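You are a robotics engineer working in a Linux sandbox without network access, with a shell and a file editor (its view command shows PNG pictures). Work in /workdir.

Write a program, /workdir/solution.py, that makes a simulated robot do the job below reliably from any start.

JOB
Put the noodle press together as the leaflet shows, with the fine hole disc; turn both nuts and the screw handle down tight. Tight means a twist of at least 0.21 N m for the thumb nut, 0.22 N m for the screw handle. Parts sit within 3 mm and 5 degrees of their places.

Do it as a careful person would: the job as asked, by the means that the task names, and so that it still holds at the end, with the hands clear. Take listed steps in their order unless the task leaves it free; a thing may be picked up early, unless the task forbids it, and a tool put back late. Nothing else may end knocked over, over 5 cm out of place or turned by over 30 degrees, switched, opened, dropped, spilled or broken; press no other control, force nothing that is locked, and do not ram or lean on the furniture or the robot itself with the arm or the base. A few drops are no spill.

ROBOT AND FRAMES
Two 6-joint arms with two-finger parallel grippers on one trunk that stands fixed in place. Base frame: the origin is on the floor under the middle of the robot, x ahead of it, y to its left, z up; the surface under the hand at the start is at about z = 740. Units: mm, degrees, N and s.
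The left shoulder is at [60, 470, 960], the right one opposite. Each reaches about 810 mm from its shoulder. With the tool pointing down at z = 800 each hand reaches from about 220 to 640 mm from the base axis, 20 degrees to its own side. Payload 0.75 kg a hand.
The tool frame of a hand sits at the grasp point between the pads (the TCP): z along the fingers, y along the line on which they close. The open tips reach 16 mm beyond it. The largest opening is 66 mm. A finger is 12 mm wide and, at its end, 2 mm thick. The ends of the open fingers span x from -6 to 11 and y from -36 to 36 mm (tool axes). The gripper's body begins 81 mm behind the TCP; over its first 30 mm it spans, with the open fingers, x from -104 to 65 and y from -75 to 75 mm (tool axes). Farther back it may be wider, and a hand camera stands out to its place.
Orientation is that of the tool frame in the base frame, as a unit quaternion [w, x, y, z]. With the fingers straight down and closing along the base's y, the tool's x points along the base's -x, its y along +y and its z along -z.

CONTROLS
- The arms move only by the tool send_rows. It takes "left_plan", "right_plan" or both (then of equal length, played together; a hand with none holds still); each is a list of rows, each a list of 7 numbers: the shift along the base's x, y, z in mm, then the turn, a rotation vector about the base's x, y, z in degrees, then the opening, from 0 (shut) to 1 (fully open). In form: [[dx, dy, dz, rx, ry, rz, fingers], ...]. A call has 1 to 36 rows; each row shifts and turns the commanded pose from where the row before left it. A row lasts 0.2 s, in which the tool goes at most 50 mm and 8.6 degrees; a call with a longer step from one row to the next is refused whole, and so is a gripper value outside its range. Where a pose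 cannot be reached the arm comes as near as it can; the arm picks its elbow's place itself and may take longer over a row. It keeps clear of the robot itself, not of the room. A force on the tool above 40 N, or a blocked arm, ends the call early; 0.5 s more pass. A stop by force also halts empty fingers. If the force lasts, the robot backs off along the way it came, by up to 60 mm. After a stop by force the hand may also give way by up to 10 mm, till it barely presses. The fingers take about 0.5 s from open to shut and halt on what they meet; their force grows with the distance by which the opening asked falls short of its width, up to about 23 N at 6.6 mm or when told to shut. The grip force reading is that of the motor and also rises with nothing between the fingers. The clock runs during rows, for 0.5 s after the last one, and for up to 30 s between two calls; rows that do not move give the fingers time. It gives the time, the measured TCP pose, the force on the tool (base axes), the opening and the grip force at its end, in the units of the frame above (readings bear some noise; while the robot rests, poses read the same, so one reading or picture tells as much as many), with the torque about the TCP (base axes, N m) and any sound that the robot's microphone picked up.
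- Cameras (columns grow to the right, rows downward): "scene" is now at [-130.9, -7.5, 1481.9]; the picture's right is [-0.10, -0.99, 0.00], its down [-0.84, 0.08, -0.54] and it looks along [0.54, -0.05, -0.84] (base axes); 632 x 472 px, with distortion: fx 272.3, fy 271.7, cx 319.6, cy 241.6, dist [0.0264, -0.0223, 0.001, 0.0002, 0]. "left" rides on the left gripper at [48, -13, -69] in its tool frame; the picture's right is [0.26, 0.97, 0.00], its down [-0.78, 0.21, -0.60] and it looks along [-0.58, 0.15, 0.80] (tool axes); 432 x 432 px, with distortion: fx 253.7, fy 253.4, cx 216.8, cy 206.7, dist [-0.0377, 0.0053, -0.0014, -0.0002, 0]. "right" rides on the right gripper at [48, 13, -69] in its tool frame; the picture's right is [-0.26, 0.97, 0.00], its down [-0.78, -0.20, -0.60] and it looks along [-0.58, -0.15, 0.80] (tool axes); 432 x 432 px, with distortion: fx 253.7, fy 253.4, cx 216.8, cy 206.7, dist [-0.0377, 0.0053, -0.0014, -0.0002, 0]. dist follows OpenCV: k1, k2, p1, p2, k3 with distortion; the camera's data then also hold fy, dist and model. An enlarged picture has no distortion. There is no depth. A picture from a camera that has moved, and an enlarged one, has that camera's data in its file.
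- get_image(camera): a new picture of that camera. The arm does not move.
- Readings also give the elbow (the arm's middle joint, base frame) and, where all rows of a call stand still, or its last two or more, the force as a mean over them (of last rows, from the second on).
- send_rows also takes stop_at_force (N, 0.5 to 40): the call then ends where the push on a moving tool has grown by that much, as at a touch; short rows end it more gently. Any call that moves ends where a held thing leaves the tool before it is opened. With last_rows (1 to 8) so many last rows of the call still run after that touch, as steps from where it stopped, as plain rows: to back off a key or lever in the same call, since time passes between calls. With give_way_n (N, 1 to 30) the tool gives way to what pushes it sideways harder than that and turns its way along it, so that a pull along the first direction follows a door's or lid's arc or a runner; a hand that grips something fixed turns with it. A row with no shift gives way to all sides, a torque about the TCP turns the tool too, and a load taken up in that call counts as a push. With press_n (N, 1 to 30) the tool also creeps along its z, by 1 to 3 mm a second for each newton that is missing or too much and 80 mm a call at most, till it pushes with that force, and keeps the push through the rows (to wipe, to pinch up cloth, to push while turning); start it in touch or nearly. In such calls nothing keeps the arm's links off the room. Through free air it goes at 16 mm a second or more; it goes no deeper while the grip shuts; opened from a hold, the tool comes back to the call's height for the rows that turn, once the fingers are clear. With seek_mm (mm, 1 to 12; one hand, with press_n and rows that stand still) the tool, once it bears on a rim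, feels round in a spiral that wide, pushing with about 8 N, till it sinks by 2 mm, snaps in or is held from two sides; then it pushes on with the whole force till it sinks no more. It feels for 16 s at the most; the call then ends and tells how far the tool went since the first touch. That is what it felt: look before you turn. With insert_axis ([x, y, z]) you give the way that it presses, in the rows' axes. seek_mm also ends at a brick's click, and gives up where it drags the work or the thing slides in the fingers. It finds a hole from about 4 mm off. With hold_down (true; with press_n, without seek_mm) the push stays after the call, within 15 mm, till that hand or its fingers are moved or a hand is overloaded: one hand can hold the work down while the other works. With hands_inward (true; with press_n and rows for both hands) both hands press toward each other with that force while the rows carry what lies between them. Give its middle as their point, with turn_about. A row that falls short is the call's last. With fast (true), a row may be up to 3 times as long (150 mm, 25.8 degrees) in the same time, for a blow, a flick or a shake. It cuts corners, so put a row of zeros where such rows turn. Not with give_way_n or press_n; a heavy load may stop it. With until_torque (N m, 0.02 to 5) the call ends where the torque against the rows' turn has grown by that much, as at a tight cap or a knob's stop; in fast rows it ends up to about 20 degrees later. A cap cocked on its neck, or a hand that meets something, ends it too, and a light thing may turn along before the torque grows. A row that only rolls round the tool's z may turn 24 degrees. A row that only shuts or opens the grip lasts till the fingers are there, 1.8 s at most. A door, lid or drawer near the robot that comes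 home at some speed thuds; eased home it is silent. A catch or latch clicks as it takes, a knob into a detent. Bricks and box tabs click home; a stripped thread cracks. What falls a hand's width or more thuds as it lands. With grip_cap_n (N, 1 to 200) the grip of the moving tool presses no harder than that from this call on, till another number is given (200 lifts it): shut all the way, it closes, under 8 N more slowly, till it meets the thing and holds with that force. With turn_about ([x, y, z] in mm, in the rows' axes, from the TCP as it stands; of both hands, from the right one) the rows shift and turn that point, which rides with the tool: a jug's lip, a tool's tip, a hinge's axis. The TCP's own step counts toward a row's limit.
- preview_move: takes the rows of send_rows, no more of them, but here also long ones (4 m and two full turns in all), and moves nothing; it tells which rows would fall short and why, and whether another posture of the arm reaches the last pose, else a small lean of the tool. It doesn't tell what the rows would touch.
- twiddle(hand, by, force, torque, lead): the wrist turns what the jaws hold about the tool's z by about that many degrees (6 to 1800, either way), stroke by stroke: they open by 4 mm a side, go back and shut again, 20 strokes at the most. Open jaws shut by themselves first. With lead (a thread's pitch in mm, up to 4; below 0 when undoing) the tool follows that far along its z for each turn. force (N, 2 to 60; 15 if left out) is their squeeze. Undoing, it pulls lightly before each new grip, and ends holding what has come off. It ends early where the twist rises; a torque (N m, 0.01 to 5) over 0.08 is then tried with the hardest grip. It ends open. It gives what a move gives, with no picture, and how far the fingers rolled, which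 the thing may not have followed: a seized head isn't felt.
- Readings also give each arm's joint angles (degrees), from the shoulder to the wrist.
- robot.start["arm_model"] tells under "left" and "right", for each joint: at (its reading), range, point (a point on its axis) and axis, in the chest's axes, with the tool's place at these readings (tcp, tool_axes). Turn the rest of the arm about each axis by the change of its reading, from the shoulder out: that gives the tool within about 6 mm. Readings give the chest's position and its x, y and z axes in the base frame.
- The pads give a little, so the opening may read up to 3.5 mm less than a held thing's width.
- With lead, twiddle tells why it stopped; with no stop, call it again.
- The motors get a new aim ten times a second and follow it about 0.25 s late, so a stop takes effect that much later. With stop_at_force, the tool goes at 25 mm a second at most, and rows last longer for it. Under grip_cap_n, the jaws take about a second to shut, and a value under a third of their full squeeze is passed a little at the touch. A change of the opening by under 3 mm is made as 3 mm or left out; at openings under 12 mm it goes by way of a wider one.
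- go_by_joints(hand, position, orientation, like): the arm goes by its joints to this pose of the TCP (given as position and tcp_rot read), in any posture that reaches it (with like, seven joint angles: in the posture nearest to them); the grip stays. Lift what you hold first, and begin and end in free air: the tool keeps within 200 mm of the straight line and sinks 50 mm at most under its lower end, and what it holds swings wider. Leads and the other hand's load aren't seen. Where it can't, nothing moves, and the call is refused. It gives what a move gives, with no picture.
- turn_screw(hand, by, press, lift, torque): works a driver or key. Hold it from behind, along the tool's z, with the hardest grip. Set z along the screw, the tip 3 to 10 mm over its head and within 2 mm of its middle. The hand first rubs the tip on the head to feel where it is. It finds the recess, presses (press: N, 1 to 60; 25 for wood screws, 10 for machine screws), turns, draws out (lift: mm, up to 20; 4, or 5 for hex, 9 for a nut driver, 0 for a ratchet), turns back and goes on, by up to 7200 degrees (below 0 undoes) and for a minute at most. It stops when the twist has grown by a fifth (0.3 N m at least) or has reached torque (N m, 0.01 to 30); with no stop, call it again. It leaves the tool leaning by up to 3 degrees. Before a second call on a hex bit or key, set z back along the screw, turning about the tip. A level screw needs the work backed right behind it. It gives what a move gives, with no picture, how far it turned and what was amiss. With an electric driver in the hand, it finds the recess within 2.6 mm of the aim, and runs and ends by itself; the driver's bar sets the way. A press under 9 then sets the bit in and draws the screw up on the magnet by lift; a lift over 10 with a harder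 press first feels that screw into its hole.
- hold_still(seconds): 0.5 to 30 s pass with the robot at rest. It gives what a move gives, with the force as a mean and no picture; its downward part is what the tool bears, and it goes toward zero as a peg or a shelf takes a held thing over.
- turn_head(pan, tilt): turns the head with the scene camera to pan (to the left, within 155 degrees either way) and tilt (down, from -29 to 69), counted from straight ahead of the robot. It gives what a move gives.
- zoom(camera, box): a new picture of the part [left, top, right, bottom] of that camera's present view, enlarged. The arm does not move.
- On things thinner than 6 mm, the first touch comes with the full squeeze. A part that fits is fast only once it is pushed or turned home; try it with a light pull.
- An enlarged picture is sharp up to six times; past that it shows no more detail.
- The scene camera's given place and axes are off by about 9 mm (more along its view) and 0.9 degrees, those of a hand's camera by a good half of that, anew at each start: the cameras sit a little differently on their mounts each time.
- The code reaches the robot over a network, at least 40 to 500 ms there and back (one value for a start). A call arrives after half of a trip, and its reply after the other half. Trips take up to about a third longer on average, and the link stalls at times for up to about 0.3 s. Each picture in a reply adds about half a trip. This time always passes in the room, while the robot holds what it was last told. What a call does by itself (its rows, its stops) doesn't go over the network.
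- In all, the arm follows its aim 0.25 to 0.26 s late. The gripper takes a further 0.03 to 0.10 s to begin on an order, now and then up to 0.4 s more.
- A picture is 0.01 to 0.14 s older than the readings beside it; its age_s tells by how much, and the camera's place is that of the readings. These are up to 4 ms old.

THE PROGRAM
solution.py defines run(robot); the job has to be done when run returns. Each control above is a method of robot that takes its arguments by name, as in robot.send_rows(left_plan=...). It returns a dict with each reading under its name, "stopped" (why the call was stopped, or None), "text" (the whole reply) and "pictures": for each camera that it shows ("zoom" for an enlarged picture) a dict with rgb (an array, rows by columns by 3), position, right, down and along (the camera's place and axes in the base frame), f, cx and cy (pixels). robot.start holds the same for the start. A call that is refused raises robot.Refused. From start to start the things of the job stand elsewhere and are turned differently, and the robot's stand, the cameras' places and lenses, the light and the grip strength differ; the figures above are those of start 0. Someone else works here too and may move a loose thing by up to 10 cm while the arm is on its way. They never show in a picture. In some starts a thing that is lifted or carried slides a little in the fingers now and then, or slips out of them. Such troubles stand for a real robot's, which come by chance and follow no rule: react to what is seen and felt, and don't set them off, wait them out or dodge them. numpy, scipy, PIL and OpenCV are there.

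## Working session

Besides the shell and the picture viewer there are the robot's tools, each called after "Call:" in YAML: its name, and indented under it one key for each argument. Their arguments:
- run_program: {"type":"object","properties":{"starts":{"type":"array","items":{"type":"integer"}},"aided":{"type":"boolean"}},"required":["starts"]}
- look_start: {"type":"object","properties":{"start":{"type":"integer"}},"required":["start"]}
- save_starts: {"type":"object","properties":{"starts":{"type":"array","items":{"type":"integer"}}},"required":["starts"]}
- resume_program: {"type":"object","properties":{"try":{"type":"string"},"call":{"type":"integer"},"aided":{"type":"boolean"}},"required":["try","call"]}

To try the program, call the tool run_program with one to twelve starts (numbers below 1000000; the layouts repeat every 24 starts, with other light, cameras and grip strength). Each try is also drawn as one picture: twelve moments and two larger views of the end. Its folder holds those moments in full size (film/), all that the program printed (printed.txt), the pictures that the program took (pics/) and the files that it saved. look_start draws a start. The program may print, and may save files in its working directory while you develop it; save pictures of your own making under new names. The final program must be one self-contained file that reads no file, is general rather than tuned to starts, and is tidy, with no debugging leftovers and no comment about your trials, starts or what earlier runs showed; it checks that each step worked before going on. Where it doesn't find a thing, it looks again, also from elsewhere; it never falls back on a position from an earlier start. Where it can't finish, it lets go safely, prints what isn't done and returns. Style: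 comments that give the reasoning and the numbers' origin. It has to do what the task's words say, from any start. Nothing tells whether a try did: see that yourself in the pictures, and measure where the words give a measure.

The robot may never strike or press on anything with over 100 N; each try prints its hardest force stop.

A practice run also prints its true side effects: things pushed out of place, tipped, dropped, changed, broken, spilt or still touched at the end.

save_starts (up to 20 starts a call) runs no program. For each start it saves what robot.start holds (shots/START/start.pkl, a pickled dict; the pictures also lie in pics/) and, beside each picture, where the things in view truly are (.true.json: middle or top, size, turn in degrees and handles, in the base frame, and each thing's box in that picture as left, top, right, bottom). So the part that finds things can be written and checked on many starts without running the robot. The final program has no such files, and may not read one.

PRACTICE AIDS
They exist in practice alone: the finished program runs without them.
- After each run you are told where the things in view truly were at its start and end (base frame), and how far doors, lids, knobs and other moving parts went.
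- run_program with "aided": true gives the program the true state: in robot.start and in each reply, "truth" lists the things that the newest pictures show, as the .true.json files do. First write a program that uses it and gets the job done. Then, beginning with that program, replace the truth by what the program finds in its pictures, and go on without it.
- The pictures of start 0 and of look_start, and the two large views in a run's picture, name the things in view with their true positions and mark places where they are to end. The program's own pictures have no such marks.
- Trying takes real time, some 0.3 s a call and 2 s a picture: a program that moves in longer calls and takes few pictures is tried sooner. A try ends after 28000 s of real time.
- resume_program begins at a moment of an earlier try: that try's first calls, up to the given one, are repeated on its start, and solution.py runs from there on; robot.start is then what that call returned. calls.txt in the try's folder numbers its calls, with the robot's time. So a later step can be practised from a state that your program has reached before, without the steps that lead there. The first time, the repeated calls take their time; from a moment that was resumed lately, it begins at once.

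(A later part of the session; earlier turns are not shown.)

```bash
cd /workdir; cat src/40_fit* src/50_kin* src/55_belief*
```

```text
# ---------------------------------------------------------------- fitting shapes to pictures

def camera_pose(picture):
    axes = np.array([picture["right"], picture["down"], picture["along"]], float).T
    return pose(picture["position"], Rotation.from_matrix(axes).as_matrix())


class View:
    """One picture and the camera that took it."""

    def __init__(self, picture, camera):
        self.rgb = np.ascontiguousarray(picture["rgb"])
        self.f, self.cx, self.cy = picture["f"], picture["cx"], picture["cy"]
        self.camera, self.place = camera, camera.place
        self.height, self.width = self.rgb.shape[:2]
        # The root lifts the contrast in the dark green parts to that of the bright ones.
        self.tone = cv2.GaussianBlur(np.sqrt(self.rgb.astype(np.float32) + 6), (0, 0), 0.7)
        self._maps = {}

    @property
    def eye(self):
        return self.place[:3, 3]

    def local(self, points):
        return (np.asarray(points, float) - self.eye) @ self.place[:3, :3]

    def project(self, points):
        local = self.local(points)
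        return local[..., :2] / np.maximum(local[..., 2:], 1.0) * self.f + (self.cx, self.cy)

    def rates(self, points, about):
        """How the points' pixels change with a shift, and with a turn about the given point (n x 2 x 6)."""
        local = self.local(points)
        flat = np.concatenate([np.tile(np.eye(2), (len(local), 1, 1)), -(local[:, :2] / local[:, 2:])[..., None]], 2)
        shift = flat @ self.place[:3, :3].T * (self.f / local[:, 2])[:, None, None]
        return np.concatenate([shift, np.radians(np.cross((points - about)[:, None], shift))], 2)

    def scale(self, point):
        """Pixels to a millimetre at that point."""
        return self.f / max(self.local(point)[2], 1.0)

    def inside(self, pixel, margin=3):
        return ((pixel > margin) & (pixel < (self.width - 1 - margin, self.height - 1 - margin))).all(-1)

    def sample(self, pixel, image=None):
        pixel = np.asarray(pixel, np.float32)
        flat = pixel.reshape(len(pixel), -1, 2)
        out = cv2.remap(self.tone if image is None else image, flat, None, cv2.INTER_LINEAR,
                        borderMode=cv2.BORDER_REPLICATE)
        return out.reshape(*pixel.shape[:-1], -1)

    def edge_maps(self, shrink):
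        """Edge strength (0 to 255) for eight directions, in a picture shrunk by that factor."""
        if shrink not in self._maps:
            xx = xy = yy = 0
            for channel in range(3):
                small = cv2.resize(self.tone[..., channel], None, fx=1 / shrink, fy=1 / shrink,
                                   interpolation=cv2.INTER_AREA)
                gx, gy = (cv2.Sobel(small, cv2.CV_32F, *d, ksize=3, scale=1 / 8) for d in ((1, 0), (0, 1)))
                xx, xy, yy = xx + gx * gx, xy + gx * gy, yy + gy * gy
            strength, angle = np.sqrt(xx + yy), np.arctan2(2 * xy, xx - yy)
            del small, gx, gy, xx, xy, yy
            # What stands out from its surroundings counts: soft shadows and busy print do not.
            strength /= strength + 0.12 + cv2.GaussianBlur(strength, (0, 0), 3)
            maps = self._maps[shrink] = np.empty((8, *angle.shape), np.uint8)
            for k in range(8):
                sharp = strength * np.clip(np.cos(angle - np.float32(k * np.pi / 4)), 0, 1) ** 2
                maps[k] = cv2.GaussianBlur(cv2.dilate(sharp, np.ones((3, 3))) + sharp, (0, 0), 0.6) * 127.5
        return self._maps[shrink]

    def edge_window(self, shrink, low, high):
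        """The part of the edge maps between these corners, scaled to 1, with faint edges beyond the picture."""
        maps = self.edge_maps(shrink)
        (left, top), (right, bottom) = np.clip([low, high], 0, maps.shape[:0:-1])
        border = (0, 0), (top - low[1], high[1] - bottom), (left - low[0], high[0] - right)
        return np.pad(maps[:, top:bottom, left:right] / np.float32(255), border, constant_values=0.12)


def hidden(points, eye, blockers):
    """Which points lie behind any of the blockers, each a shape and its pose."""
    out = np.zeros(len(points), bool)
    rays = unit(points - eye)
    for shape, place in blockers:
        centre = apply(place, shape.middle) - eye
        near = ~out & (np.linalg.norm(np.cross(rays, centre), axis=1) < shape.size / 2 + 30)
        if near.any():
            back = inv(place)
            out[near] = shape.hides(apply(back, points[near]), apply(back, eye))
    return out


class Trace:
    """The samples of a shape that one view shows at a pose."""

    def __init__(self, view, shape, place, blockers=(), spacing=4.0, most=500, whole=False):
        self.view, self.shape = view, shape
        eye = apply(inv(place), view.eye)
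        points, weight, out = shape.edges(eye)
        world = apply(place, points)
        which = np.flatnonzero((weight > 0) & (view.local(world)[:, 2] > 20)
                               & (whole | view.inside(view.project(world))))
        stride = max(1.0, spacing / (shape.step * view.scale(apply(place, shape.middle))), len(which) / most / 1.5)
        which = which[np.arange(0, len(which) - 0.5, stride).astype(int)]
        lifted = points[which] + 0.35 * out[which]
        seen = ~shape.hides(lifted, eye)
        seen[seen] = ~hidden(apply(place, lifted[seen]), view.eye, blockers)
        self.which, self.weight = which[seen], weight[which[seen]]
        self.points = points[self.which]

    def __len__(self):
        return len(self.which)

    def pixels(self, place):
        """Pixel, unit normal and pixels a millimetre along the edge, for each sample."""
        pixel = self.view.project(apply(place, self.points))
        along = self.view.project(apply(place, self.points + 0.1 * self.shape.tangent[self.which])) - pixel
        return pixel, unit(along)[:, ::-1] * (1, -1), np.linalg.norm(along, axis=1) * 10

    def directions(self, place):
        """Which of the eight edge maps each sample belongs to."""
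        normal = self.pixels(place)[1]
        return np.round(np.arctan2(normal[:, 1], normal[:, 0]) * 8 / np.pi).astype(int) % 8

    def search(self, place, reach):
        """Keeps, for each sample, the four strongest edges within reach pixels across it."""
        self.start, self.normal, density = self.pixels(place)
        across = np.arange(-reach - 2, reach + 2.1, 0.5)
        length = np.maximum(3.0, self.shape.smear[self.which] * density)
        along = self.normal[:, ::-1] * (1, -1) * length[:, None]
        spots = (self.start[:, None, None] + across[None, :, None, None] * self.normal[:, None, None]
                 + np.linspace(-0.4, 0.4, 5)[None, None, :, None] * along[:, None, None])
        profile = self.view.sample(spots).mean(2)
        slope = np.linalg.norm(profile[:, 3:] - profile[:, :-3], axis=2) / 1.5
        left, mid, right = slope[:, :-2], slope[:, 1:-1], slope[:, 2:]
        peak = np.where((mid > left) & (mid >= right), mid, 0)
        best = np.argsort(-peak, axis=1)[:, :4]
        left, mid, right, peak = (np.take_along_axis(v, best, 1) for v in (left, mid, right, peak))
        self.offset = across[best + 1] + 0.75 + 0.25 * (left - right) / np.minimum(left - 2 * mid + right, -1e-6)
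        # A slope of 0.15 a pixel is about twice the grain; the floor under a peak takes soft shading out.
        peak = np.maximum(peak - np.quantile(slope, 0.3, axis=1)[:, None], 0)
        self.strength = peak ** 2 / (peak ** 2 + 0.15 ** 2) * (0.35 + 0.65 * peak / (peak.max(1, keepdims=True) + 1e-6))

    def misfit(self, place, spread):
        """Distance to the likeliest edge, its weight, and how the distance changes with the pose."""
        world = apply(place, self.points)
        moved = ((self.view.project(world) - self.start) * self.normal).sum(1)
        distance = self.offset - moved[:, None]
        likely = self.strength / (1 + (distance / spread) ** 2) ** 2
        best = likely.argmax(1)[:, None]
        distance, likely = (np.take_along_axis(v, best, 1)[:, 0] for v in (distance, likely))
        return distance, likely, (self.normal[:, None] @ self.view.rates(world, place[:3, 3]))[:, 0]


class Fit:
    """A fitted pose and its covariance. score is the share of the expected edges that were found, count
    their number, and surprise the squared distance from where it was expected, in standard deviations."""

    def __init__(self, place, spread, score=0.0, count=0, surprise=0.0):
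        self.place, self.spread, self.score, self.count, self.surprise = place, spread, score, count, surprise

    @property
    def merit(self):
        return self.score * self.count / (self.count + 8) - 0.003 * self.surprise


def refine(view, shape, place, prior, spread, blockers, reach):
    """Moves a shape from place till its edges lie on the picture's, held to prior by the covariance spread."""
    stiffness = np.linalg.inv(spread)
    for reach in [r for r in (14, 9, 5, 3) if r <= reach] + [2, 2]:
        trace = Trace(view, shape, place, blockers)
        if len(trace) < 6:
            return Fit(prior, spread)
        trace.search(place, reach)
        for width in np.geomspace(0.8 * reach, max(0.8, reach / 3), 4):
            distance, likely, rates = trace.misfit(place, width)
            # Neighbouring samples share their errors, so each counts as good to two pixels only.
            weight = trace.weight * likely / max(2.0, width) ** 2
            info = stiffness + rates.T @ (rates * weight[:, None])
            place = nudged(place, np.linalg.solve(info, stiffness @ gap(place, prior) + rates.T @ (weight * distance)))
    away = gap(prior, place)
    score = np.average(np.minimum(1, 2 * likely), weights=trace.weight)
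    return Fit(place, np.linalg.inv(info), score, len(trace), away @ stiffness @ away)


def slide(view, shape, place, blockers, reach):
    """Slides the shape's edges over the picture by up to reach pixels; gives the best scores and shifts."""
    shrink = int(np.clip(round(shape.size * view.scale(apply(place, shape.middle)) / 130), 1, 3))
    trace = Trace(view, shape, place, blockers, spacing=3 * shrink, most=160)
    if len(trace) < 6:
        return []
    span = int(min(reach, view.width / 2) / shrink) + 1
    spots = ((trace.pixels(place)[0] + 0.5) / shrink).astype(int)
    maps = view.edge_window(shrink, spots.min(0) - span, spots.max(0) + span + 1)
    total = np.zeros((2 * span + 1,) * 2, np.float32)
    for (u, v), direction, weight in zip(spots - spots.min(0), trace.directions(place), trace.weight / trace.weight.sum()):
        total += weight * maps[direction, v:v + 2 * span + 1, u:u + 2 * span + 1]
    peaks = sorted(np.argwhere(total == cv2.dilate(total, np.ones((5, 5)))), key=lambda p: -total[p[0], p[1]])
    return [(total[v, u], (np.array([u, v]) - span) * shrink) for v, u in peaks[:4]]


def locate(view, shape, prior, spread, blockers):
    """The best fit of a shape that is expected at prior, with that covariance."""
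    trace = Trace(view, shape, prior, blockers, most=60)
    if len(trace) < 6:
        return Fit(prior, spread)
    rates = view.rates(apply(prior, trace.points), prior[:3, 3])
    mean, root = rates.mean(0), np.linalg.cholesky(spread)
    scatter = mean @ spread @ mean.T + np.eye(2)
    gain = spread @ mean.T @ np.linalg.inv(scatter)
    # Sliding covers the shift in the picture; the greatest change of the outline beyond that needs its own starts.
    _, bends, ways = np.linalg.svd((rates - mean).reshape(-1, 6) @ root / np.sqrt(len(rates)), full_matrices=False)
    starts = []
    for times in (0, -1.6, 1.6) if bends[0] > 3 else (0,):
        place = nudged(prior, times * root @ ways[0])
        for score, shift in slide(view, shape, place, blockers, 4 * np.sqrt(np.trace(scatter)) + 2):
            unlikely = shift @ np.linalg.solve(scatter, shift) + times ** 2
            starts.append((score - 0.002 * unlikely, nudged(place, gain @ shift)))
    starts.sort(key=lambda start: -start[0])
    fits = [refine(view, shape, place, prior, spread, blockers, 5 + 2 * bends[0])
            for place in [prior] + [place for _, place in starts[:3]]]
    return max(fits, key=lambda fit: fit.merit)


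# ---------------------------------------------------------------- kinematics

class Linkage:
    """Closed-form kinematics of one arm. The left arm mirrors the right; its three roll angles are negated."""

    def __init__(self, start, hand):
        model = start["arm_model"][hand]
        points = np.array(model["point"], float)
        self.mirror = np.array([1, 1, 1, 1, 1, 1] if hand == "right" else [-1, 1, 1, -1, 1, -1], float)
        self.shoulder = points[1] + start["chest position"]
        upper = points[3] - points[1]
        self.upper, self.fore = norm(upper), norm(points[5] - points[3])
        self.tool = norm(model["tcp"] - points[5])
        self.crank = np.degrees(np.arctan2(norm(upper[:2]), upper[2])) - model["at"][1]
        self.limits = np.delete(np.array(model["range"], float), 2, 0)

    def chain(self, q):
        """Elbow, wrist and tool pose."""
        waist = rot((0, 0, q[0]))
        elbow = self.shoulder + waist @ rot((0, q[1] + self.crank, 0)) @ UP * self.upper
        turn = waist @ rot((0, q[1] + q[2], 0))
        wrist = elbow + turn[:, 2] * self.fore
        turn = turn @ rot((0, 0, q[3])) @ rot((0, q[4], 0)) @ rot((0, 0, q[5]))
        return elbow, wrist, pose(wrist + turn[:, 2] * self.tool, turn)

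    def forward(self, q):
        return self.chain(q)[2]

    def inverse(self, tool, near=None):
        """The elbow-up joint angles, with the wrist bent forward; None where the arm is too short."""
        x, y, z = tool[:3, 3] - tool[:3, 2] * self.tool - self.shoulder
        out, span = np.hypot(x, y), np.sqrt(x * x + y * y + z * z)
        bend = (span ** 2 - self.upper ** 2 - self.fore ** 2) / (2 * self.upper * self.fore)
        if abs(bend) > 1:
            return None
        bend = np.arccos(bend)
        lean = np.arctan2(out, z) - np.arctan2(self.fore * np.sin(bend), self.upper + self.fore * np.cos(bend))
        q = np.degrees([np.arctan2(y, x), lean, bend, 0, 0, 0]) + (0, -self.crank, self.crank, 0, 0, 0)
        rest = (rot((0, 0, q[0])) @ rot((0, q[1] + q[2], 0))).T @ tool[:3, :3]
        q[3:] = np.degrees([np.arctan2(rest[1, 2], rest[0, 2]), np.arccos(np.clip(rest[2, 2], -1, 1)),
                            np.arctan2(rest[2, 1], -rest[2, 0])])
        if near is not None:
            q[5] = near[5] + wrap(q[5] - near[5])
        return q


# ---------------------------------------------------------------- what is believed, and how surely

class Belief:
    """One Kalman filter over the poses of all things, the cameras' mounts and the arms' errors.

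    The readings are some degrees off, so only pictures tie a hand to a part. Every fit of a shape in a picture
    measures the pose between a camera and a thing, and corrects all that has a share in that pose.
    """

    def __init__(self):
        self.nodes, self.spread = [], np.zeros((0, 0))

    def add(self, node, size):
        self.nodes.append(node)
        self.spread = np.pad(self.spread, (0, size))
        return slice(len(self.spread) - size, len(self.spread))

    def rates(self, node, point):
        """How a node's pose, taken about that point, changes with the whole state."""
        out = np.zeros((6, len(self.spread)))
        while node is not None:
            out[:, node.slots] = lever(point - node.place[:3, 3]) @ node.rates()
            node = node.parent
        return out

    def between(self, node, other):
        """The same for the pose of one node as seen from another, and the covariance of that pose."""
        point = node.place[:3, 3]
        rates = self.rates(node, point) - self.rates(other, point)
        return rates, rates @ self.spread @ rates.T

    def expect(self, node, camera):
        """As between, plus what a fit errs by of itself: 0.1 % of the distance, and 0.3 % along the sight line."""
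        rates, spread = self.between(node, camera)
        sight = node.place[:3, 3] - camera.place[:3, 3]
        spread += np.diag(np.square([0.001 * norm(sight)] * 3 + [0.05] * 3))
        spread[:3, :3] += np.outer(sight, sight) * 0.003 ** 2
        return rates, spread

    def take(self, node, camera, fit):
        rates, spread = self.expect(node, camera)
        gain = self.spread @ rates.T @ np.linalg.inv(spread)
        change = gain @ gap(node.place, fit.place)
        self.spread -= gain @ (spread - fit.spread) @ gain.T
        self.spread = (self.spread + self.spread.T) / 2
        for each in self.nodes:
            each.correct(change[each.slots])


class Node:
    """A pose that is being estimated, relative to its parent (None for the room)."""

    def __init__(self, belief, parent, place, sigma):
        self.belief, self.slots = belief, belief.add(self, len(sigma))
        self.put(parent, place, sigma)

    @property
    def place(self):
        return self.local if self.parent is None else self.parent.place @ self.local

    def rates(self):
        return np.eye(6) if self.parent is None else both_turned(self.parent.place)

    def correct(self, by):
        self.local = nudged(self.local, by)

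    def put(self, parent, place, sigma, about=None):
        """Starts afresh at this pose in the room, from now on going with that parent."""
        self.parent, self.local = parent, place if parent is None else inv(parent.place) @ place
        self.belief.spread[self.slots] = self.belief.spread[:, self.slots] = 0
        self.loosen(sigma, about)

    def loosen(self, sigma, about=None):
        """Allows for a move of that size, along and round the axes of about (by default upright, at the node)."""
        about = pose(self.place[:3, 3]) if about is None else about
        rates = self.rates().T @ lever(self.place[:3, 3] - about[:3, 3]) @ both_turned(about)
        self.belief.spread[self.slots, self.slots] += rates @ np.diag(np.square(sigma)) @ rates.T


def flat(shift, turn=0.0):
    """The spread of something that stands on a level top."""
    return [shift, shift, 0.1, 0.1, 0.1, turn]


class Thing(Node):
    """raised is the height of what it was laid out on; refuted lists places where a near look did not find it."""

    def __init__(self, belief, kind, name=None, raised=0.0):
        self.kind, self.shape, self.name = kind, kind.shape, name or kind.name
        self.raised, self.refuted, self.moved = raised, [], False
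        super().__init__(belief, None, pose(), np.zeros(6))

    @property
    def root(self):
        """The lowest thing of the stack that this one belongs to."""
        return self.parent.root if isinstance(self.parent, Thing) else self

    @property
    def outline(self):
        return apply(self.place, self.kind.balls[:, :3])

    @property
    def middle(self):
        return apply(self.place, self.shape.middle)


class Camera(Node):
    def __init__(self, rig, name, arm, sigma):
        self.rig, self.name, self.arm = rig, name, arm
        picture = rig.last["pictures"][name]
        self.told, self.count = camera_pose(picture), 1
        if arm:
            self.told = inv(arm.read) @ self.told
        super().__init__(rig.belief, arm, arm.place @ self.told if arm else self.told, sigma)
        self.whole = View(picture, self)
        self.size = np.array([self.whole.width, self.whole.height], float)

    def sees(self, points, tool=None):
        """The points' pixels, and which of them are in the picture (with the tool there, if given)."""
        self.whole.place = self.place if tool is None else tool @ self.local
        pixel = self.whole.project(points)
        return pixel, self.whole.inside(pixel, 6) & (self.whole.local(points)[:, 2] > 30)

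    def enlarge(self, low, high):
        picture = self.rig.ask("zoom", camera=self.name, box=[float(v) for v in (*low, *high)])["pictures"]["zoom"]
        if self.arm:
            # The arm creeps, and the picture tells the reading of its own moment, more finely than a call does.
            # The mount that ties the two is the mean over all pictures.
            self.count += 1
            self.told = nudged(self.told, gap(self.told, inv(self.arm.called) @ camera_pose(picture)) / self.count)
            self.arm.note(camera_pose(picture) @ inv(self.told))
        return picture

    def shoot(self, points=None, margin=0.0):
        """A picture, enlarged (which also undistorts it) to show the points with so many mm round them."""
        middle = half = self.size / 2
        if points is not None:
            pixel, shown = self.sees(points)
            if shown.any():
                border = margin * self.whole.scale(points[shown].mean(0)) + 5
                low, high = (pixel.min(0) - border).clip(0, self.size), (pixel.max(0) + border).clip(0, self.size)
                half = half * np.clip(((high - low) / self.size).max(), 1 / 6, 1)  # sharp up to six times
                middle = ((low + high) / 2).clip(half, self.size - half)
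        return View(self.enlarge(middle - half, middle + half), self)

    def panorama(self, points, times=4.5):
        """One large picture of the points, blended from overlapping enlargements."""
        pixel = self.sees(points)[0]
        low, high = pixel.min(0).clip(0, self.size), pixel.max(0).clip(0, self.size)
        tile = self.size / times
        f, centre = self.whole.f * times, ((self.whole.cx, self.whole.cy) - low) * times
        size = tuple(int(v) for v in (high - low) * times)
        ramps = [np.minimum(np.arange(n), np.arange(n)[::-1]).clip(0, 40) for n in self.size[::-1]]
        feather = np.outer(*ramps).astype(np.float32)[..., None]
        total = np.zeros((*size[::-1], 4), np.float32)
        for corner in itertools.product(*(np.linspace(a, b - t, int((b - a - t) / (0.85 * t)) + 2)
                                          for a, b, t in zip(low, high, tile))):
            picture = self.enlarge(corner, corner + tile)
            scale = f / picture["f"]
            move = np.c_[np.eye(2) * scale, centre - scale * np.array([picture["cx"], picture["cy"]])]
            left, top = move[:, 2].clip(0).astype(int)
            part = total[top:top + len(feather) + 20, left:left + len(feather[0]) + 20]
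            move[:, 2] -= left, top
            part += cv2.warpAffine(np.dstack([picture["rgb"] * feather, feather]), move, part.shape[1::-1])
        total[..., :3] /= np.maximum(total[..., 3:], 1e-3)
        return View(dict(rgb=total[..., :3].astype(np.uint8), f=f, cx=centre[0], cy=centre[1]), self)
```

```bash
cd /workdir; cat src/60_room* src/70_arm* src/75_find*
```

```text
# ---------------------------------------------------------------- keeping clear

def moved_balls(place, balls):
    return np.c_[apply(place, balls[:, :3]), balls[:, 3]]


PLATFORM = slab((-300, -700, 780), (195, 700, 838))  # what the arms are bolted to


class Obstacles:
    """The table, the robot's platform, the bulk of some things, and some balls (the other arm)."""

    def __init__(self, things, balls=None):
        blocks = [(place @ pose(block[:3]), block[3:]) for kind, place in things for block in kind.bulk]
        blocks.append((pose(PLATFORM[:3]), PLATFORM[3:]))
        back = np.array([inv(place) for place, _ in blocks]).reshape(-1, 4, 4)
        self.turns, self.shifts = back[:, :3, :3], back[:, :3, 3]
        self.sizes = np.array([size for _, size in blocks]).reshape(-1, 5)
        self.centres = np.array([place[:3, 3] for place, _ in blocks]).reshape(-1, 3)
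        self.radii = np.hypot(np.hypot(*self.sizes[:, :2].T) + self.sizes[:, 3], self.sizes[:, 2])
        self.balls = balls

    def room(self, balls, table=True, enough=40.0):
        """The least gap between the balls and any obstacle, up to enough."""
        points, radius = balls[:, :3], balls[:, 3]
        least = min(enough, (points[:, 2] - radius).min() - TABLE) if table else enough
        low, high = (points - radius[:, None]).min(0), (points + radius[:, None]).max(0)
        near = np.linalg.norm(self.centres - self.centres.clip(low, high), axis=1) < self.radii + enough
        if near.any():
            hx, hy, hz, r, wall = self.sizes[near].T[:, :, None]
            x, y, z = np.abs(self.turns[near] @ points.T + self.shifts[near][:, :, None]).transpose(1, 0, 2)
            x, y, z = x - hx, y - hy, z - hz
            out = np.hypot(x.clip(0), y.clip(0)) + np.minimum(np.maximum(x, y), 0) - r
            out = np.maximum(out, -out - wall)
            distance = np.hypot(out.clip(0), z.clip(0)) + np.minimum(np.maximum(out, z), 0)
            least = min(least, (distance - radius).min())
        if self.balls is not None:
            other = self.balls[:, :3]
            other = self.balls[np.linalg.norm(other - other.clip(low, high), axis=1) < self.balls[:, 3] + enough]
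            if len(other):
                least = min(least, (cdist(points, other[:, :3]) - radius[:, None] - other[:, 3]).min())
        return float(least)


# ---------------------------------------------------------------- moving one arm

class Trouble(Exception):
    """A step did not work as it should."""


class WrongDisc(Trouble):
    """Seen from near, the disc is not the one with the fine holes."""


# Joint ranges, less a margin for the friction: a command out of reach would be cut short without notice.
LOW, HIGH = np.array([-120, -60, 28, -120, 8, -170.0]), np.array([120, 70, 165, 120, 122, 170.0])
PARK = np.array([0, -25, 105, 0, 100, 0.0])  # high at its own side, out of the scene camera's way
JOINT_ERROR = [1.0, 0.6, 0.8, 2.5, 1.7, 1.5]  # standard deviation of true angle less reading
STRAY = np.array([1.5, 1.5, 1.5, 0.3, 0.3, 0.3])  # the rest of the error, which changes over some 60 degrees of travel
RUN_UP = np.array([0.3, 0.45, 0.4, 0.45, 0.5, 0.8])  # the last stretch of a fine move: 2 to 3 mm for each joint


def spare(q):
    """How far the joints are from the ends of their ranges."""
    return np.minimum(q - LOW, HIGH - q).min()


class Arm(Node):
    """Where the hand truly is, and how to get it somewhere in spite of the joints' friction.

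    Friction acts like play: a joint moves only while its command is a whole band ahead of it. goal is where
    the joints are meant to be and pull is how far the command is ahead of that, in bands.
    """

    def __init__(self, rig, hand):
        self.rig, self.hand, self.link = rig, hand, Linkage(rig.last, hand)
        self.belief, self.parent, self.slots = rig.belief, None, rig.belief.add(self, 15)
        self.belief.spread[self.slots, self.slots] = np.diag(np.square([*JOINT_ERROR, 1.5, 1.5, 1.5, *STRAY]))
        self.errors = np.zeros(15)  # of six joints, of the shoulder's place, and the stray part
        self.q = self.joints
        self.update()
        self.goal, self.pull = self.q, np.zeros(6)
        self.order, self.load, self.held = WIDEST, None, None  # the opening asked for; what it carries, and by which grip
        self.shunned = np.zeros((0, 6))  # joint angles at which something went wrong
        self.camera = Camera(rig, hand, self, [3.5] * 3 + [0.35] * 3)

    # ---- where it is

    def reading(self, name):
        return self.rig.last[f"{self.hand}_{name}"]

    @property
    def joints(self):
        return np.delete(self.reading("joint angles"), 2) * self.link.mirror

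    @property
    def twist(self):
        """The torque against turning clockwise, with the wrist's own friction in it."""
        return -self.read[:3, 2] @ self.reading("torque")

    @property
    def opening(self):
        return round(max(self.reading("opening"), 0) * 2) / 2

    @property
    def hold(self):
        """Its grip, as the load was last seen to lie in it."""
        return self.held._replace(hold=inv(self.load.local))

    def update(self):
        self.called = pose(self.reading("position"), Rotation.from_quat(np.roll(self.reading("tcp_rot"), -1)).as_matrix())
        self.note(self.called)

    def note(self, read):
        # The pose is given more finely than the joint angles are.
        q = self.link.inverse(read, self.joints)
        q = self.joints if q is None else q
        keep = np.exp(-max(norm((q - self.q) * (1, 1, 1, 1, 1, 0.3)) - 0.15, 0) / 60)
        stray = slice(self.slots.stop - 6, self.slots.stop)
        self.belief.spread[stray] *= keep
        self.belief.spread[:, stray] *= keep
        self.belief.spread[stray, stray] += np.diag(STRAY ** 2) * (1 - keep ** 2)
        self.errors[9:] *= keep
        self.read, self.q = read, q
        self.correct(0)

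    def correct(self, by):
        self.errors += by
        self.local = self.at(self.q)

    def rates(self):
        joints = [gap(self.local, self.at(self.q + step)) * 100 for step in np.eye(6) / 100]
        return np.c_[np.transpose(joints), np.eye(6, 3), np.eye(6)]

    @property
    def _rest(self):
        return self.errors[9:] + np.r_[self.errors[6:9], 0, 0, 0]

    def at(self, q):
        """The true pose of the tool at these readings."""
        return nudged(self.link.forward(q + self.errors[:6]), self._rest)

    def solve(self, tool, near=None):
        """The readings at which the tool truly has this pose; None if they are out of range."""
        q = self.link.inverse(nudged(tool, -self._rest), near)
        return q - self.errors[:6] if q is not None and spare(q - self.errors[:6]) > 0 else None

    def reach(self, tool, near=None):
        q = self.solve(tool, near)
        if q is None:
            raise Trouble(f"the {self.hand} hand cannot reach that far")
        return q

    def balls(self, q=None, opening=None):
        """Balls that fill the fingers, and those that fill the rest of the hand and the forearm."""
        elbow, wrist, tool = self.link.chain((self.q if q is None else q) + self.errors[:6])
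        tool = nudged(tool, self._rest)
        fingers, body = hand_balls(self.hand, self.opening if opening is None else opening)
        forearm = np.c_[np.linspace(elbow, wrist, 7), np.full(7, 40)]
        return moved_balls(tool, fingers), np.r_[moved_balls(tool, body), forearm]

    def strain(self, tools, obstacles, opening=WIDEST, least=3.0):
        """How awkward it is for the hand to go through these poses; infinite if it cannot."""
        joints = [self.solve(tool) for tool in tools]
        if any(q is None for q in joints) or np.ptp(joints, axis=0).max() > 60:
            return np.inf
        play, room = spare(np.array(joints)), np.inf
        for q in joints[::-1]:
            fingers, body = self.balls(q, opening)
            # The bulky part of the hand is known less well than the fingers, and swings wider.
            room = min(room, obstacles.room(fingers, table=False), obstacles.room(body) - 5)
            if room < least or play < 2.5:
                return np.inf
        mishaps = (cdist(self.shunned, joints, "chebyshev").min(1) < 12).sum()
        return 4 / (room + 1 - least) ** 0.7 + 6 / play + abs(joints[0][3]) / 80 + abs(joints[0][5]) / 500 + mishaps ** 2

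    # ---- moving

    def _send(self, rows, **options):
        """Plays the rows; gives the reason for a stop, if there was one."""
        for first in range(0, len(rows), 36):
            plan = [[*map(float, row), self.order / WIDEST] for row in rows[first:first + 36]]
            stopped = self.rig.call("send_rows", **{self.hand + "_plan": plan}, **options)["stopped"]
            if stopped:
                self.forget_command()
                if "held thing left" in stopped:
                    if self.load:
                        self.rig.forget(self.load)
                    raise Trouble("a thing slipped out of the fingers")
                return stopped
        return None

    def slack(self, q):
        """How far each joint sags, and half its play. At the shoulder both grow with the load, so with the reach."""
        _, wrist, tool = self.link.chain(q)
        load = norm((wrist + 90 * tool[:3, 2] - self.link.shoulder)[:2]) / 500
        return (np.array([0, 1.45 * load + 0.15, 0.25, 0, -0.08, 0]),
                np.array([0.14, 0.77 * load + 0.45, 0.43, 0.16, 0.18, 0.14]))

    def command(self, q):
        sag, band = self.slack(q)
        return self.link.forward(q - sag + self.pull * band)

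    def forget_command(self):
        """For when the robot has set the command to the measured pose."""
        sag, band = self.slack(self.q)
        self.goal, self.pull = self.q, (sag / band).clip(-1, 1)

    def follow(self, path, learn=1.0, **options):
        """Takes the joints along the path, a row for each point. Of what they then still lack, the share learn
        is put down to the command, so that the next move makes up for it; in touch with something that is 0."""
        aim, mark, rows = self.command(self.goal), self.goal, []
        for q in path:
            moves = abs(q - mark) > 0.06
            self.pull, mark = np.where(moves, np.sign(q - mark), self.pull), np.where(moves, q, mark)
            step, aim = gap(aim, self.command(q)), self.command(q)
            count = int(max(norm(step[:3]) / 49, norm(step[3:]) / (23.5 if options.get("fast") else 8.5))) + 1
            rows += [step / count] * count
        idle = abs(np.diff([self.goal, *path], axis=0)).sum(0) < 0.15
        self.goal = path[-1]
        stopped = self._send(rows + [np.zeros(6)], **options)
        if stopped and "torque grew" not in stopped:
            raise Trouble(f"the {self.hand} hand met something")
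        if not stopped:
            lack = learn * (self.goal - self.q)
            self.goal, self.pull = self.goal - lack, (self.pull + idle * lack / self.slack(self.q)[1]).clip(-1, 1)
        return stopped

    def eased(self, stops, pace=36.0):
        """A path through these joint angles that starts and ends gently, at most pace mm a row."""
        stops = np.array(stops)
        lengths = [max(norm(gap(self.at(a), self.at(b))[:3]) / pace, abs(b - a).max() / (pace / 5), 1e-6)
                   for a, b in zip(stops, stops[1:])]
        marks = np.r_[0, np.cumsum(lengths)]
        count = int(marks[-1]) + 3
        speed = np.minimum(np.minimum(np.arange(count), np.arange(count)[::-1]) + 0.7, 3)
        along = np.cumsum(speed) / speed.sum() * marks[-1]
        return np.transpose([np.interp(along, marks, column) for column in stops.T])

    def line(self, tool, pace):
        """The joint angles along the straight line from where the hand is meant to be to this pose."""
        start, path = self.at(self.goal), [self.goal]
        way = gap(start, tool)
        count = int(max(norm(way[:3]), 3 * norm(way[3:])) / pace) + 1
        for k in range(count):
            path.append(self.reach(nudged(start, way * (k + 1) / count), path[-1]))
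        return path[1:]

    def glide(self, tool, pace=8.0, learn=1.0, **options):
        return self.follow(self.line(tool, pace), learn, **options)

    def settle(self, tool, onward=-10 * UP, within=0.7):
        """Comes to rest at a pose nearby, each joint arriving the way that it has to go on: then the friction
        is the same each time, and the stroke onward runs straight."""
        q = self.reach(tool, self.goal)
        stroke = (self.reach(shifted(tool, onward), q) - q) / norm(onward)
        side = np.where(abs(stroke) > 0.006, np.sign(stroke), (-1, 1, 1, 1, -1, -1))
        # Each try lands some 0.4 mm off by chance, so only the first one is believed in full.
        for times, learn in ((1, 1), (1, 0.6), (1, 0.5), (1.5, 0.5), (1.5, 0.5)):
            back = times * RUN_UP * side + 3 * stroke
            self.follow([*self.eased([self.goal, q - back], 15)[1:], q - back, q - back / 2, q], learn)
            if norm(gap(self.place, tool) * (1, 1, 0.4, 0.7, 0.7, 0.4)) < within:
                break

    def push(self, tool, pace=3.0):
        """Goes for a pose that may lie beyond a touch; gives the shift that the hand is then short of it."""
        self.glide(tool, pace, learn=0)
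        return gap(self.place, tool)[:3]

    def relax(self):
        """Takes the command back to where the hand is, so that it presses on nothing."""
        step, self.goal = gap(self.command(self.goal), self.command(self.q)), self.q
        self._send([step / 4] * 4)

    def rest(self):
        """Takes the command to the middle of the joints' play, where they do not creep."""
        aim, self.pull = self.command(self.goal), np.zeros(6)
        self._send([gap(aim, self.command(self.goal)) / 2] * 2)

    def roll(self, to, fast=False, **options):
        """Turns the wrist alone, to that angle."""
        count = int(abs(to - self.goal[5]) / (23 if fast else 8.3)) + 1
        return self.follow(np.linspace(self.goal, [*self.goal[:5], to], count + 1)[1:], fast=fast, **options)

    def grip(self, opening):
        if opening != self.order:
            self.order = opening
            self._send([np.zeros(6)] * 2)
# ---------------------------------------------------------------- finding things anywhere on the table

ZONE = np.array([[220, -640], [760, 640]])  # the part of the table that the arms can work on


def colours(view):
    """Masks for the parts' colours, judged against the table's white in the same picture."""
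    smooth = cv2.blur(view.rgb, (3, 3))
    pixel = view.project(grid(np.arange(340, 620, 12), np.arange(-600, 600, 12), [TABLE]))
    pixel = pixel[view.inside(pixel)]
    table = view.sample(pixel, smooth) if len(pixel) > 50 else smooth[::9, ::9].reshape(-1, 3)
    white = table[table.sum(1) >= np.quantile(table.sum(1), 0.6)].mean(0).astype(np.float32) + 2
    red, green, blue = ((smooth[..., k] + np.float32(2)) / white[k] for k in range(3))
    # Red and blue over green are about 0.7 and 0.8 for the paint, 1.4 and 0.3 for brass and wood,
    # and 1.8 and 0.7 for the handle.
    masks = {"green": red < 0.88 * green, "brass": (blue < 0.58 * green) & (red > 1.05 * green),
             "red": (red > 1.4 * green) & (blue > 0.45 * green)}
    return {**masks, "grey": ~(masks["green"] | masks["brass"] | masks["red"])}


def near_edge(view):
    """The x at which the white top begins."""
    xs = np.arange(ZONE[0, 0], 450, 3.0)
    blue = view.sample(view.project(grid(xs, np.arange(-450, 451, 30), [TABLE])).reshape(len(xs), -1, 2))[..., 2]
    level = np.quantile(blue, 0.6, axis=1)
    return xs[np.argmax(level > 0.85 * level.max())]


def colour_share(view, masks, kind, place, offsets=np.zeros((1, 3))):
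    """The share of a kind's spots that show their colour (for its worst colour), at each shifted place."""
    shares = []
    for colour, spots in kind.spots.items():
        u, v = view.project(apply(place, spots) + offsets[:, None]).astype(int).transpose(2, 0, 1)
        inside = (u >= 0) & (u < view.width) & (v >= 0) & (v < view.height)
        shares.append((masks[colour][v * inside, u * inside] & inside).mean(1))
    return np.min(shares, 0)


def scan(view, masks, kind, lies, ground, blockers, zone):
    """Tries a kind at every place in the zone, in each of these lies; gives the likely poses, the best first.
    ground tells the height of what it would lie on."""
    cell = 0.2 * (view.eye[2] - TABLE) + 20
    found = []
    for x, y in itertools.product(*(np.arange(a + cell / 2, b + cell / 2, cell) for a, b in zone.T)):
        centre = np.array([x, y, TABLE])
        if view.local(centre)[2] < 60 or not view.inside(view.project(centre), -cell * view.scale(centre) / 2):
            continue
        # Coarse enough that the thing spans some 60 pixels; steps of two of those, or 6 degrees, still hit its edges.
        shrink = int(np.clip(round(min(kind.shape.size, 260) * view.scale(centre) / 60), 1, 6))
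        steps = np.arange(-cell / 2, cell / 2, 2 * shrink / view.scale(centre))
        offsets = grid(steps, steps, [0])
        offsets[:, 2] = ground(centre + offsets)
        for lie in lies:
            place = shifted(lie, centre)
            share = colour_share(view, masks, kind, place, offsets)
            some, share = offsets[share > 0.45], share[share > 0.45]
            if not len(some):
                continue
            place, some = shifted(place, some.mean(0)), some - some.mean(0)
            trace = Trace(view, kind.shape, place, spacing=2 * shrink, most=60, whole=True)
            maps = view.edge_maps(shrink)
            u, v = ((view.project(apply(place, trace.points) + some[:, None]) + 0.5) / shrink).astype(int).transpose(2, 0, 1)
            edges = maps[trace.directions(place), v.clip(0, maps.shape[1] - 1), u.clip(0, maps.shape[2] - 1)]
            score = edges @ trace.weight / trace.weight.sum() * (1 + share)
            for _ in range(2):
                best = score.argmax()
                found.append((score[best], shifted(place, some[best])))
                score[np.linalg.norm(some - some[best], axis=1) < 25] = 0
    places = []
    for _, place in sorted(found, key=lambda item: -item[0]):
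        if all(norm(gap(place, other) * (1, 1, 1, 0.2, 0.2, 0.2)) > 15 for other in places):
            spots = apply(place, np.vstack(list(kind.spots.values())))
            if hidden(spots, view.eye, blockers).mean() < 0.6:
                places.append(place)
                if len(places) == 8:
                    break
    return places


FEW_HOLES = 13  # the fine disc has 37, of which fingers and glare may hide half; the other has one star


def hole_count(view, disc):
    """How many dark holes a disc shows within its plain rim."""
    steps = np.arange(-24, 24, 0.25)
    face = view.sample(view.project(apply(disc.place, grid(steps, steps, [3]))).reshape(len(steps), -1, 2))
    face = face[..., 0] - face[..., 2]  # brass is far more red than blue; what shows through a hole is not
    # Holes of about 3 mm stand out as dips between blurs of 0.7 and 2 mm.
    dips = cv2.GaussianBlur(face, (0, 0), 8) - cv2.GaussianBlur(face, (0, 0), 3)
    radius = np.hypot(*np.meshgrid(steps, steps))
    deepest = (dips == cv2.dilate(dips, np.ones((13, 13)))) & (radius < 20)
    return int((dips[deepest] > 0.35 * dips[deepest].max()).sum())
```

```bash
cd /workdir; cat src/80_rig*
```

```text
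# ---------------------------------------------------------------- the robot and what it knows of the table

class Rig:
    def __init__(self, robot):
        self.robot, self.last = robot, robot.start
        self.belief, self.things = Belief(), []
        self.ghosts = []  # kinds and last poses of things that went missing since the table was last looked over
        self.near = ZONE[0, 0]  # how near to the robot the table is known to reach
        self.arms = [Arm(self, "left"), Arm(self, "right")]
        self.head = Camera(self, "scene", None, [9.0] * 3 + [0.9] * 3)

    def ask(self, name, **arguments):
        try:
            return getattr(self.robot, name)(**arguments)
        except self.robot.Refused as refusal:
            raise Trouble(f"the robot refused {name}: {refusal}") from refusal

    def call(self, name, **arguments):
        self.last = self.ask(name, **arguments)
        for arm in self.arms:
            arm.update()
        return self.last

    def other(self, arm):
        return self.arms[arm is self.arms[0]]

    # ---- looking

    def blockers(self, view, but=None):
        out = [(thing.shape, thing.place) for thing in self.things if thing is not but]
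        for arm in self.arms:
            if arm is not but:
                out.append((jaws(arm.opening), arm.place))
            if arm is not view.camera.arm:
                out.append((Balls(arm.balls()[1]), np.eye(4)))
        return out

    def shown(self, view, thing):
        """How many samples of a thing that picture would show, were it where it is thought to be."""
        return len(Trace(view, thing.shape, thing.place, self.blockers(view, thing)))

    def fitted(self, view, node, start):
        view.place = view.camera.place
        shape = jaws(node.opening) if node in self.arms else node.shape
        spread, blockers = self.belief.expect(node, view.camera)[1], self.blockers(view, node)
        if start is not None:
            return refine(view, shape, start, node.place, spread, blockers, 5)
        fit = locate(view, shape, node.place, spread, blockers)
        if fit.score < 0.7:
            # The belief may be surer than it should be: a far better fit at three times the doubt overrules it.
            free = locate(view, shape, node.place, 9 * spread, blockers)
            if free.merit > max(fit.merit + 0.1, 0.5):
                return free
        return fit

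    def observe(self, view, node, least=0.45, start=None):
        """Fits a thing, or an arm's own fingers, to a picture and learns from the fit if it is a good one.
        Given a start, the fit is sought only there."""
        fit = self.fitted(view, node, start)
        good = fit.score > least and fit.count >= 12 and fit.surprise < 45
        if good:
            self.belief.take(node, view.camera, fit)
            view.place = view.camera.place
        return good

    def picture(self, camera, *things, points=None):
        """A picture of these things (or of those points), wide enough for the doubt about where they are."""
        doubt = max(np.sqrt(np.trace(self.belief.between(thing, camera)[1][:3, :3])) for thing in things)
        return camera.shoot(np.vstack([thing.outline for thing in things]) if points is None else points, 5 + 2 * doubt)

    def look(self, camera, *things, points=None):
        """Gives those of the things that one new picture shows."""
        view = self.picture(camera, *things, points=points)
        return [thing for thing in things if self.observe(view, thing)]

    def confirm(self, camera, thing):
        """Makes sure that a loose thing is still about where it was. One that has gone is forgotten."""
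        was = thing.outline
        thing.loosen(flat(0.7, 0.5))
        view = self.picture(camera, thing)
        if self.observe(view, thing):
            return
        if self.shown(view, thing) < 25:
            self.look(self.head, thing)
            return
        # It may have been nudged, or else it may lean on something.
        for doubt in (flat(10, 8), [0, 0, 6, 7, 7, 0]):
            thing.loosen(doubt)
            if self.observe(self.picture(camera, thing), thing, least=0.6):
                if cdist(thing.outline, was).min(1).max() < 8:
                    return
                break
        else:
            thing.refuted.append(thing.middle)
            self.forget(thing)
        raise Trouble(f"the {thing.name} is not where it was")

    def forget(self, thing):
        """Has a thing searched for anew, along with what it bears."""
        gone = [other for other in self.things if thing in (other, other.root)]
        self.things = [other for other in self.things if other not in gone]
        self.ghosts += [(other.kind, other.place) for other in gone if other.parent not in self.arms]
        thing.put(None, thing.place, np.zeros(6))
        thing.raised, thing.moved = 0.0, True
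        for arm in self.arms:
            arm.load = None if arm.load is thing else arm.load

    def ground(self, points, stands=True):
        """How high over the table a thing would lie at each of these points."""
        out = np.zeros(len(points))
        for thing in self.things:
            x, y, _ = abs(apply(inv(thing.place), points)).T
            if thing.kind is FRAME:
                out[(x < 95) & (y < 65)] = BASE_TOP
            elif thing.kind is STAND and stands:
                out[np.hypot(x, y) < 18] = STAND_TOP
        return out

    def candidates(self, view, masks, thing, lies, zone):
        """The merit and the pose of each place at which a picture may show the thing, in one of these lies."""
        def ground(points):
            return np.maximum(thing.raised, self.ground(points) * (kind is not FRAME))

        kind, blockers = thing.kind, self.blockers(view, thing)
        doubt = np.diag(np.square([5, 5, 0.012 * (view.eye[2] - TABLE), 1, 1, 4]))
        taken = Obstacles([(other.kind, other.place) for other in self.things
                           if other.root is not thing and other.kind is not LEAFLET])
        for place in scan(view, masks, kind, lies, ground, blockers, zone):
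            fit = locate(view, kind.shape, place, doubt, blockers)
            shown = fit.count / max(len(Trace(view, kind.shape, fit.place, spacing=4.0, whole=True)), 1)
            merit = fit.merit * min(1, 0.35 + shown, 0.4 + colour_share(view, masks, kind, fit.place)[0])
            # The fit may float a little along the line of sight; the thing itself lies on the ground.
            lying = nudged(place, gap(place, fit.place) * (0, 0, 0, 0, 0, 1))
            middle, height = apply(fit.place, kind.shape.middle), apply(lying, kind.shape.middle)
            middle += (middle - view.eye) * (height[2] - middle[2]) / (middle[2] - view.eye[2])
            lying = shifted(lying, middle - height)
            # Its middle is in no other thing, though its rim may seem to be, if it leans on one.
            free = taken.room(moved_balls(lying, np.r_[kind.balls, [[*kind.shape.middle, 8]]]), table=False) > -8
            if free and (view.camera.arm or all(norm(middle - point) > 12 for point in thing.refuted)):
                yield merit, lying

    def discover(self, view, things, zone=ZONE):
        """Searches a picture for things whose places are unknown or in doubt, and takes in those that it finds."""
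        masks = colours(view) if things else None
        for thing in things:
            kind, known = thing.kind, thing in self.things
            found = list(self.candidates(view, masks, thing, kind.lies, zone))
            if thing.moved and kind.fallen:
                found += self.candidates(view, masks, thing, kind.fallen, zone)
            merit, best = max(found, key=rating, default=(0, None))
            # True fits score 0.5 to 0.95. It takes more to move a known thing than to find a missing one.
            if merit < 0.45 + 0.1 * known or known and norm(apply(best, kind.shape.middle) - thing.middle) < 8:
                continue
            # Of the turns that look alike, the one nearest to its last keeps what it bears on the right side.
            turn = yaw_of(thing.place) - yaw_of(best)
            thing.put(None, best @ spun(turn - wrap(turn, kind.period or 360)), flat(25, 8))
            self.things += [node for node in self.belief.nodes
                            if isinstance(node, Thing) and node.root is thing and node not in self.things]
            self.observe(view, thing, start=thing.place)

    # ---- keeping clear

    def layout(self, but=()):
        return [(thing.kind, thing.place) for thing in self.things if thing not in but] + self.ghosts

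    def obstacles(self, arm):
        return Obstacles(self.layout(but=[arm.load]), np.vstack(self.other(arm).balls()))

    def swept(self, arm, q):
        """Balls for the arm at these joint angles, with what it carries."""
        balls = list(arm.balls(q))
        if arm.load:
            balls.append(moved_balls(arm.at(q) @ arm.load.local, arm.load.kind.balls))
        return np.vstack(balls)

    def free_way(self, arm, q):
        """A path by the joints, as low as 20 mm of room on the way allows (less where it starts and ends)."""
        def ladder(q):
            """Ever higher poses over this one: straight up while that is in reach, then by the shoulder."""
            rungs = [q]
            for _ in range(6):
                top = rungs[-1]
                higher = arm.solve(shifted(arm.at(top), 55 * UP), top)
                if higher is None:
                    by = np.clip(top[1] + 35, 0, 9)
                    higher = top + (0, -by, 0, 0, np.clip(HIGH[4] - 3 - top[4], 0, by), 0)
                rungs.append(higher)
            return rungs

        def clear(q, margin):
            tip = arm.at(q)[:3, 3]
            need = min(margin, *(room - 1.5 + margin * norm(tip - place) / 130 for room, place in ends))
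            return obstacles.room(self.swept(arm, q)) > need

        obstacles = self.obstacles(arm)
        ends = [(obstacles.room(self.swept(arm, end)), arm.at(end)[:3, 3]) for end in (arm.goal, q)]
        up, down = ladder(arm.goal), ladder(q)
        # While something is missing it may be anywhere, so the hand first rises over the tallest of the things.
        lowest = sum(arm.at(rung)[2, 3] < TABLE + 300 for rung in up[:-1]) if self.ghosts else 0
        for margin in (20, 10, 4):
            for first, last in sorted(itertools.product(range(lowest, 7), range(7)), key=sum):
                stops = up[:first + 1] + down[last::-1]
                if all(clear(point, margin) for point in arm.eased(stops, 14)):
                    return arm.eased(stops, margin + 8 if arm.load else margin + 18)
        return None

    def back_out(self, arm):
        """Takes a hand that cannot rise to where it can: straight back or sideways, whichever has the most room."""
        def room(way):
            shifts = [way * k / 8 for k in range(1, 9)] + [way + 30 * UP, way + 60 * UP]
            joints = [arm.solve(shifted(tool, by), arm.goal) for by in shifts]
            return sum(-99 if q is None else -np.exp(-obstacles.room(self.swept(arm, q)) / 4) for q in joints)

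        tool, obstacles = arm.at(arm.goal), self.obstacles(arm)
        ways = [length * way for length in (45, 90) for way in (-tool[:3, 2], UP, *unit(ring_of(1, 0.1, 12)))]
        arm.glide(shifted(tool, max(ways, key=room)), 6)

    def travel(self, arm, q):
        path = self.free_way(arm, q)
        if path is None:
            self.back_out(arm)
            path = self.free_way(arm, q)
        if path is None:
            raise Trouble(f"there is no free way for the {arm.hand} hand")
        arm.follow(path)

    def park(self, arm):
        if abs(arm.goal - PARK).max() > 8:
            self.travel(arm, PARK)

    # ---- choosing poses

    def vantage(self, arm, points, distance, rolls=range(-150, 151, 30), but=None):
        """Joint angles at which the hand's camera has the best sight of the points, past the open fingers."""
        obstacles, best, point = self.obstacles(arm), (np.inf, None), points.mean(0)
        blockers = [(thing.shape, thing.place) for thing in self.things if thing is not but]
        ahead = apply(arm.camera.local, unit((0, -0.22, 1)) * distance)
        for roll, tilt in itertools.product(rolls, (0, 15, 30)):
            turn = rot((0, 0, bearing(point - arm.link.shoulder))) @ rot((0, 180 - tilt, 0)) @ rot((0, 0, roll))
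            tool = pose(point - turn @ ahead, turn)
            cost = arm.strain([tool], obstacles, least=25) + tilt / 30
            if cost < best[0]:
                cost += 5 * hidden(points, (tool @ arm.camera.local)[:3, 3], blockers).mean()
                best = min(best, (cost, arm.solve(tool)), key=rating)
        return best[1]
```

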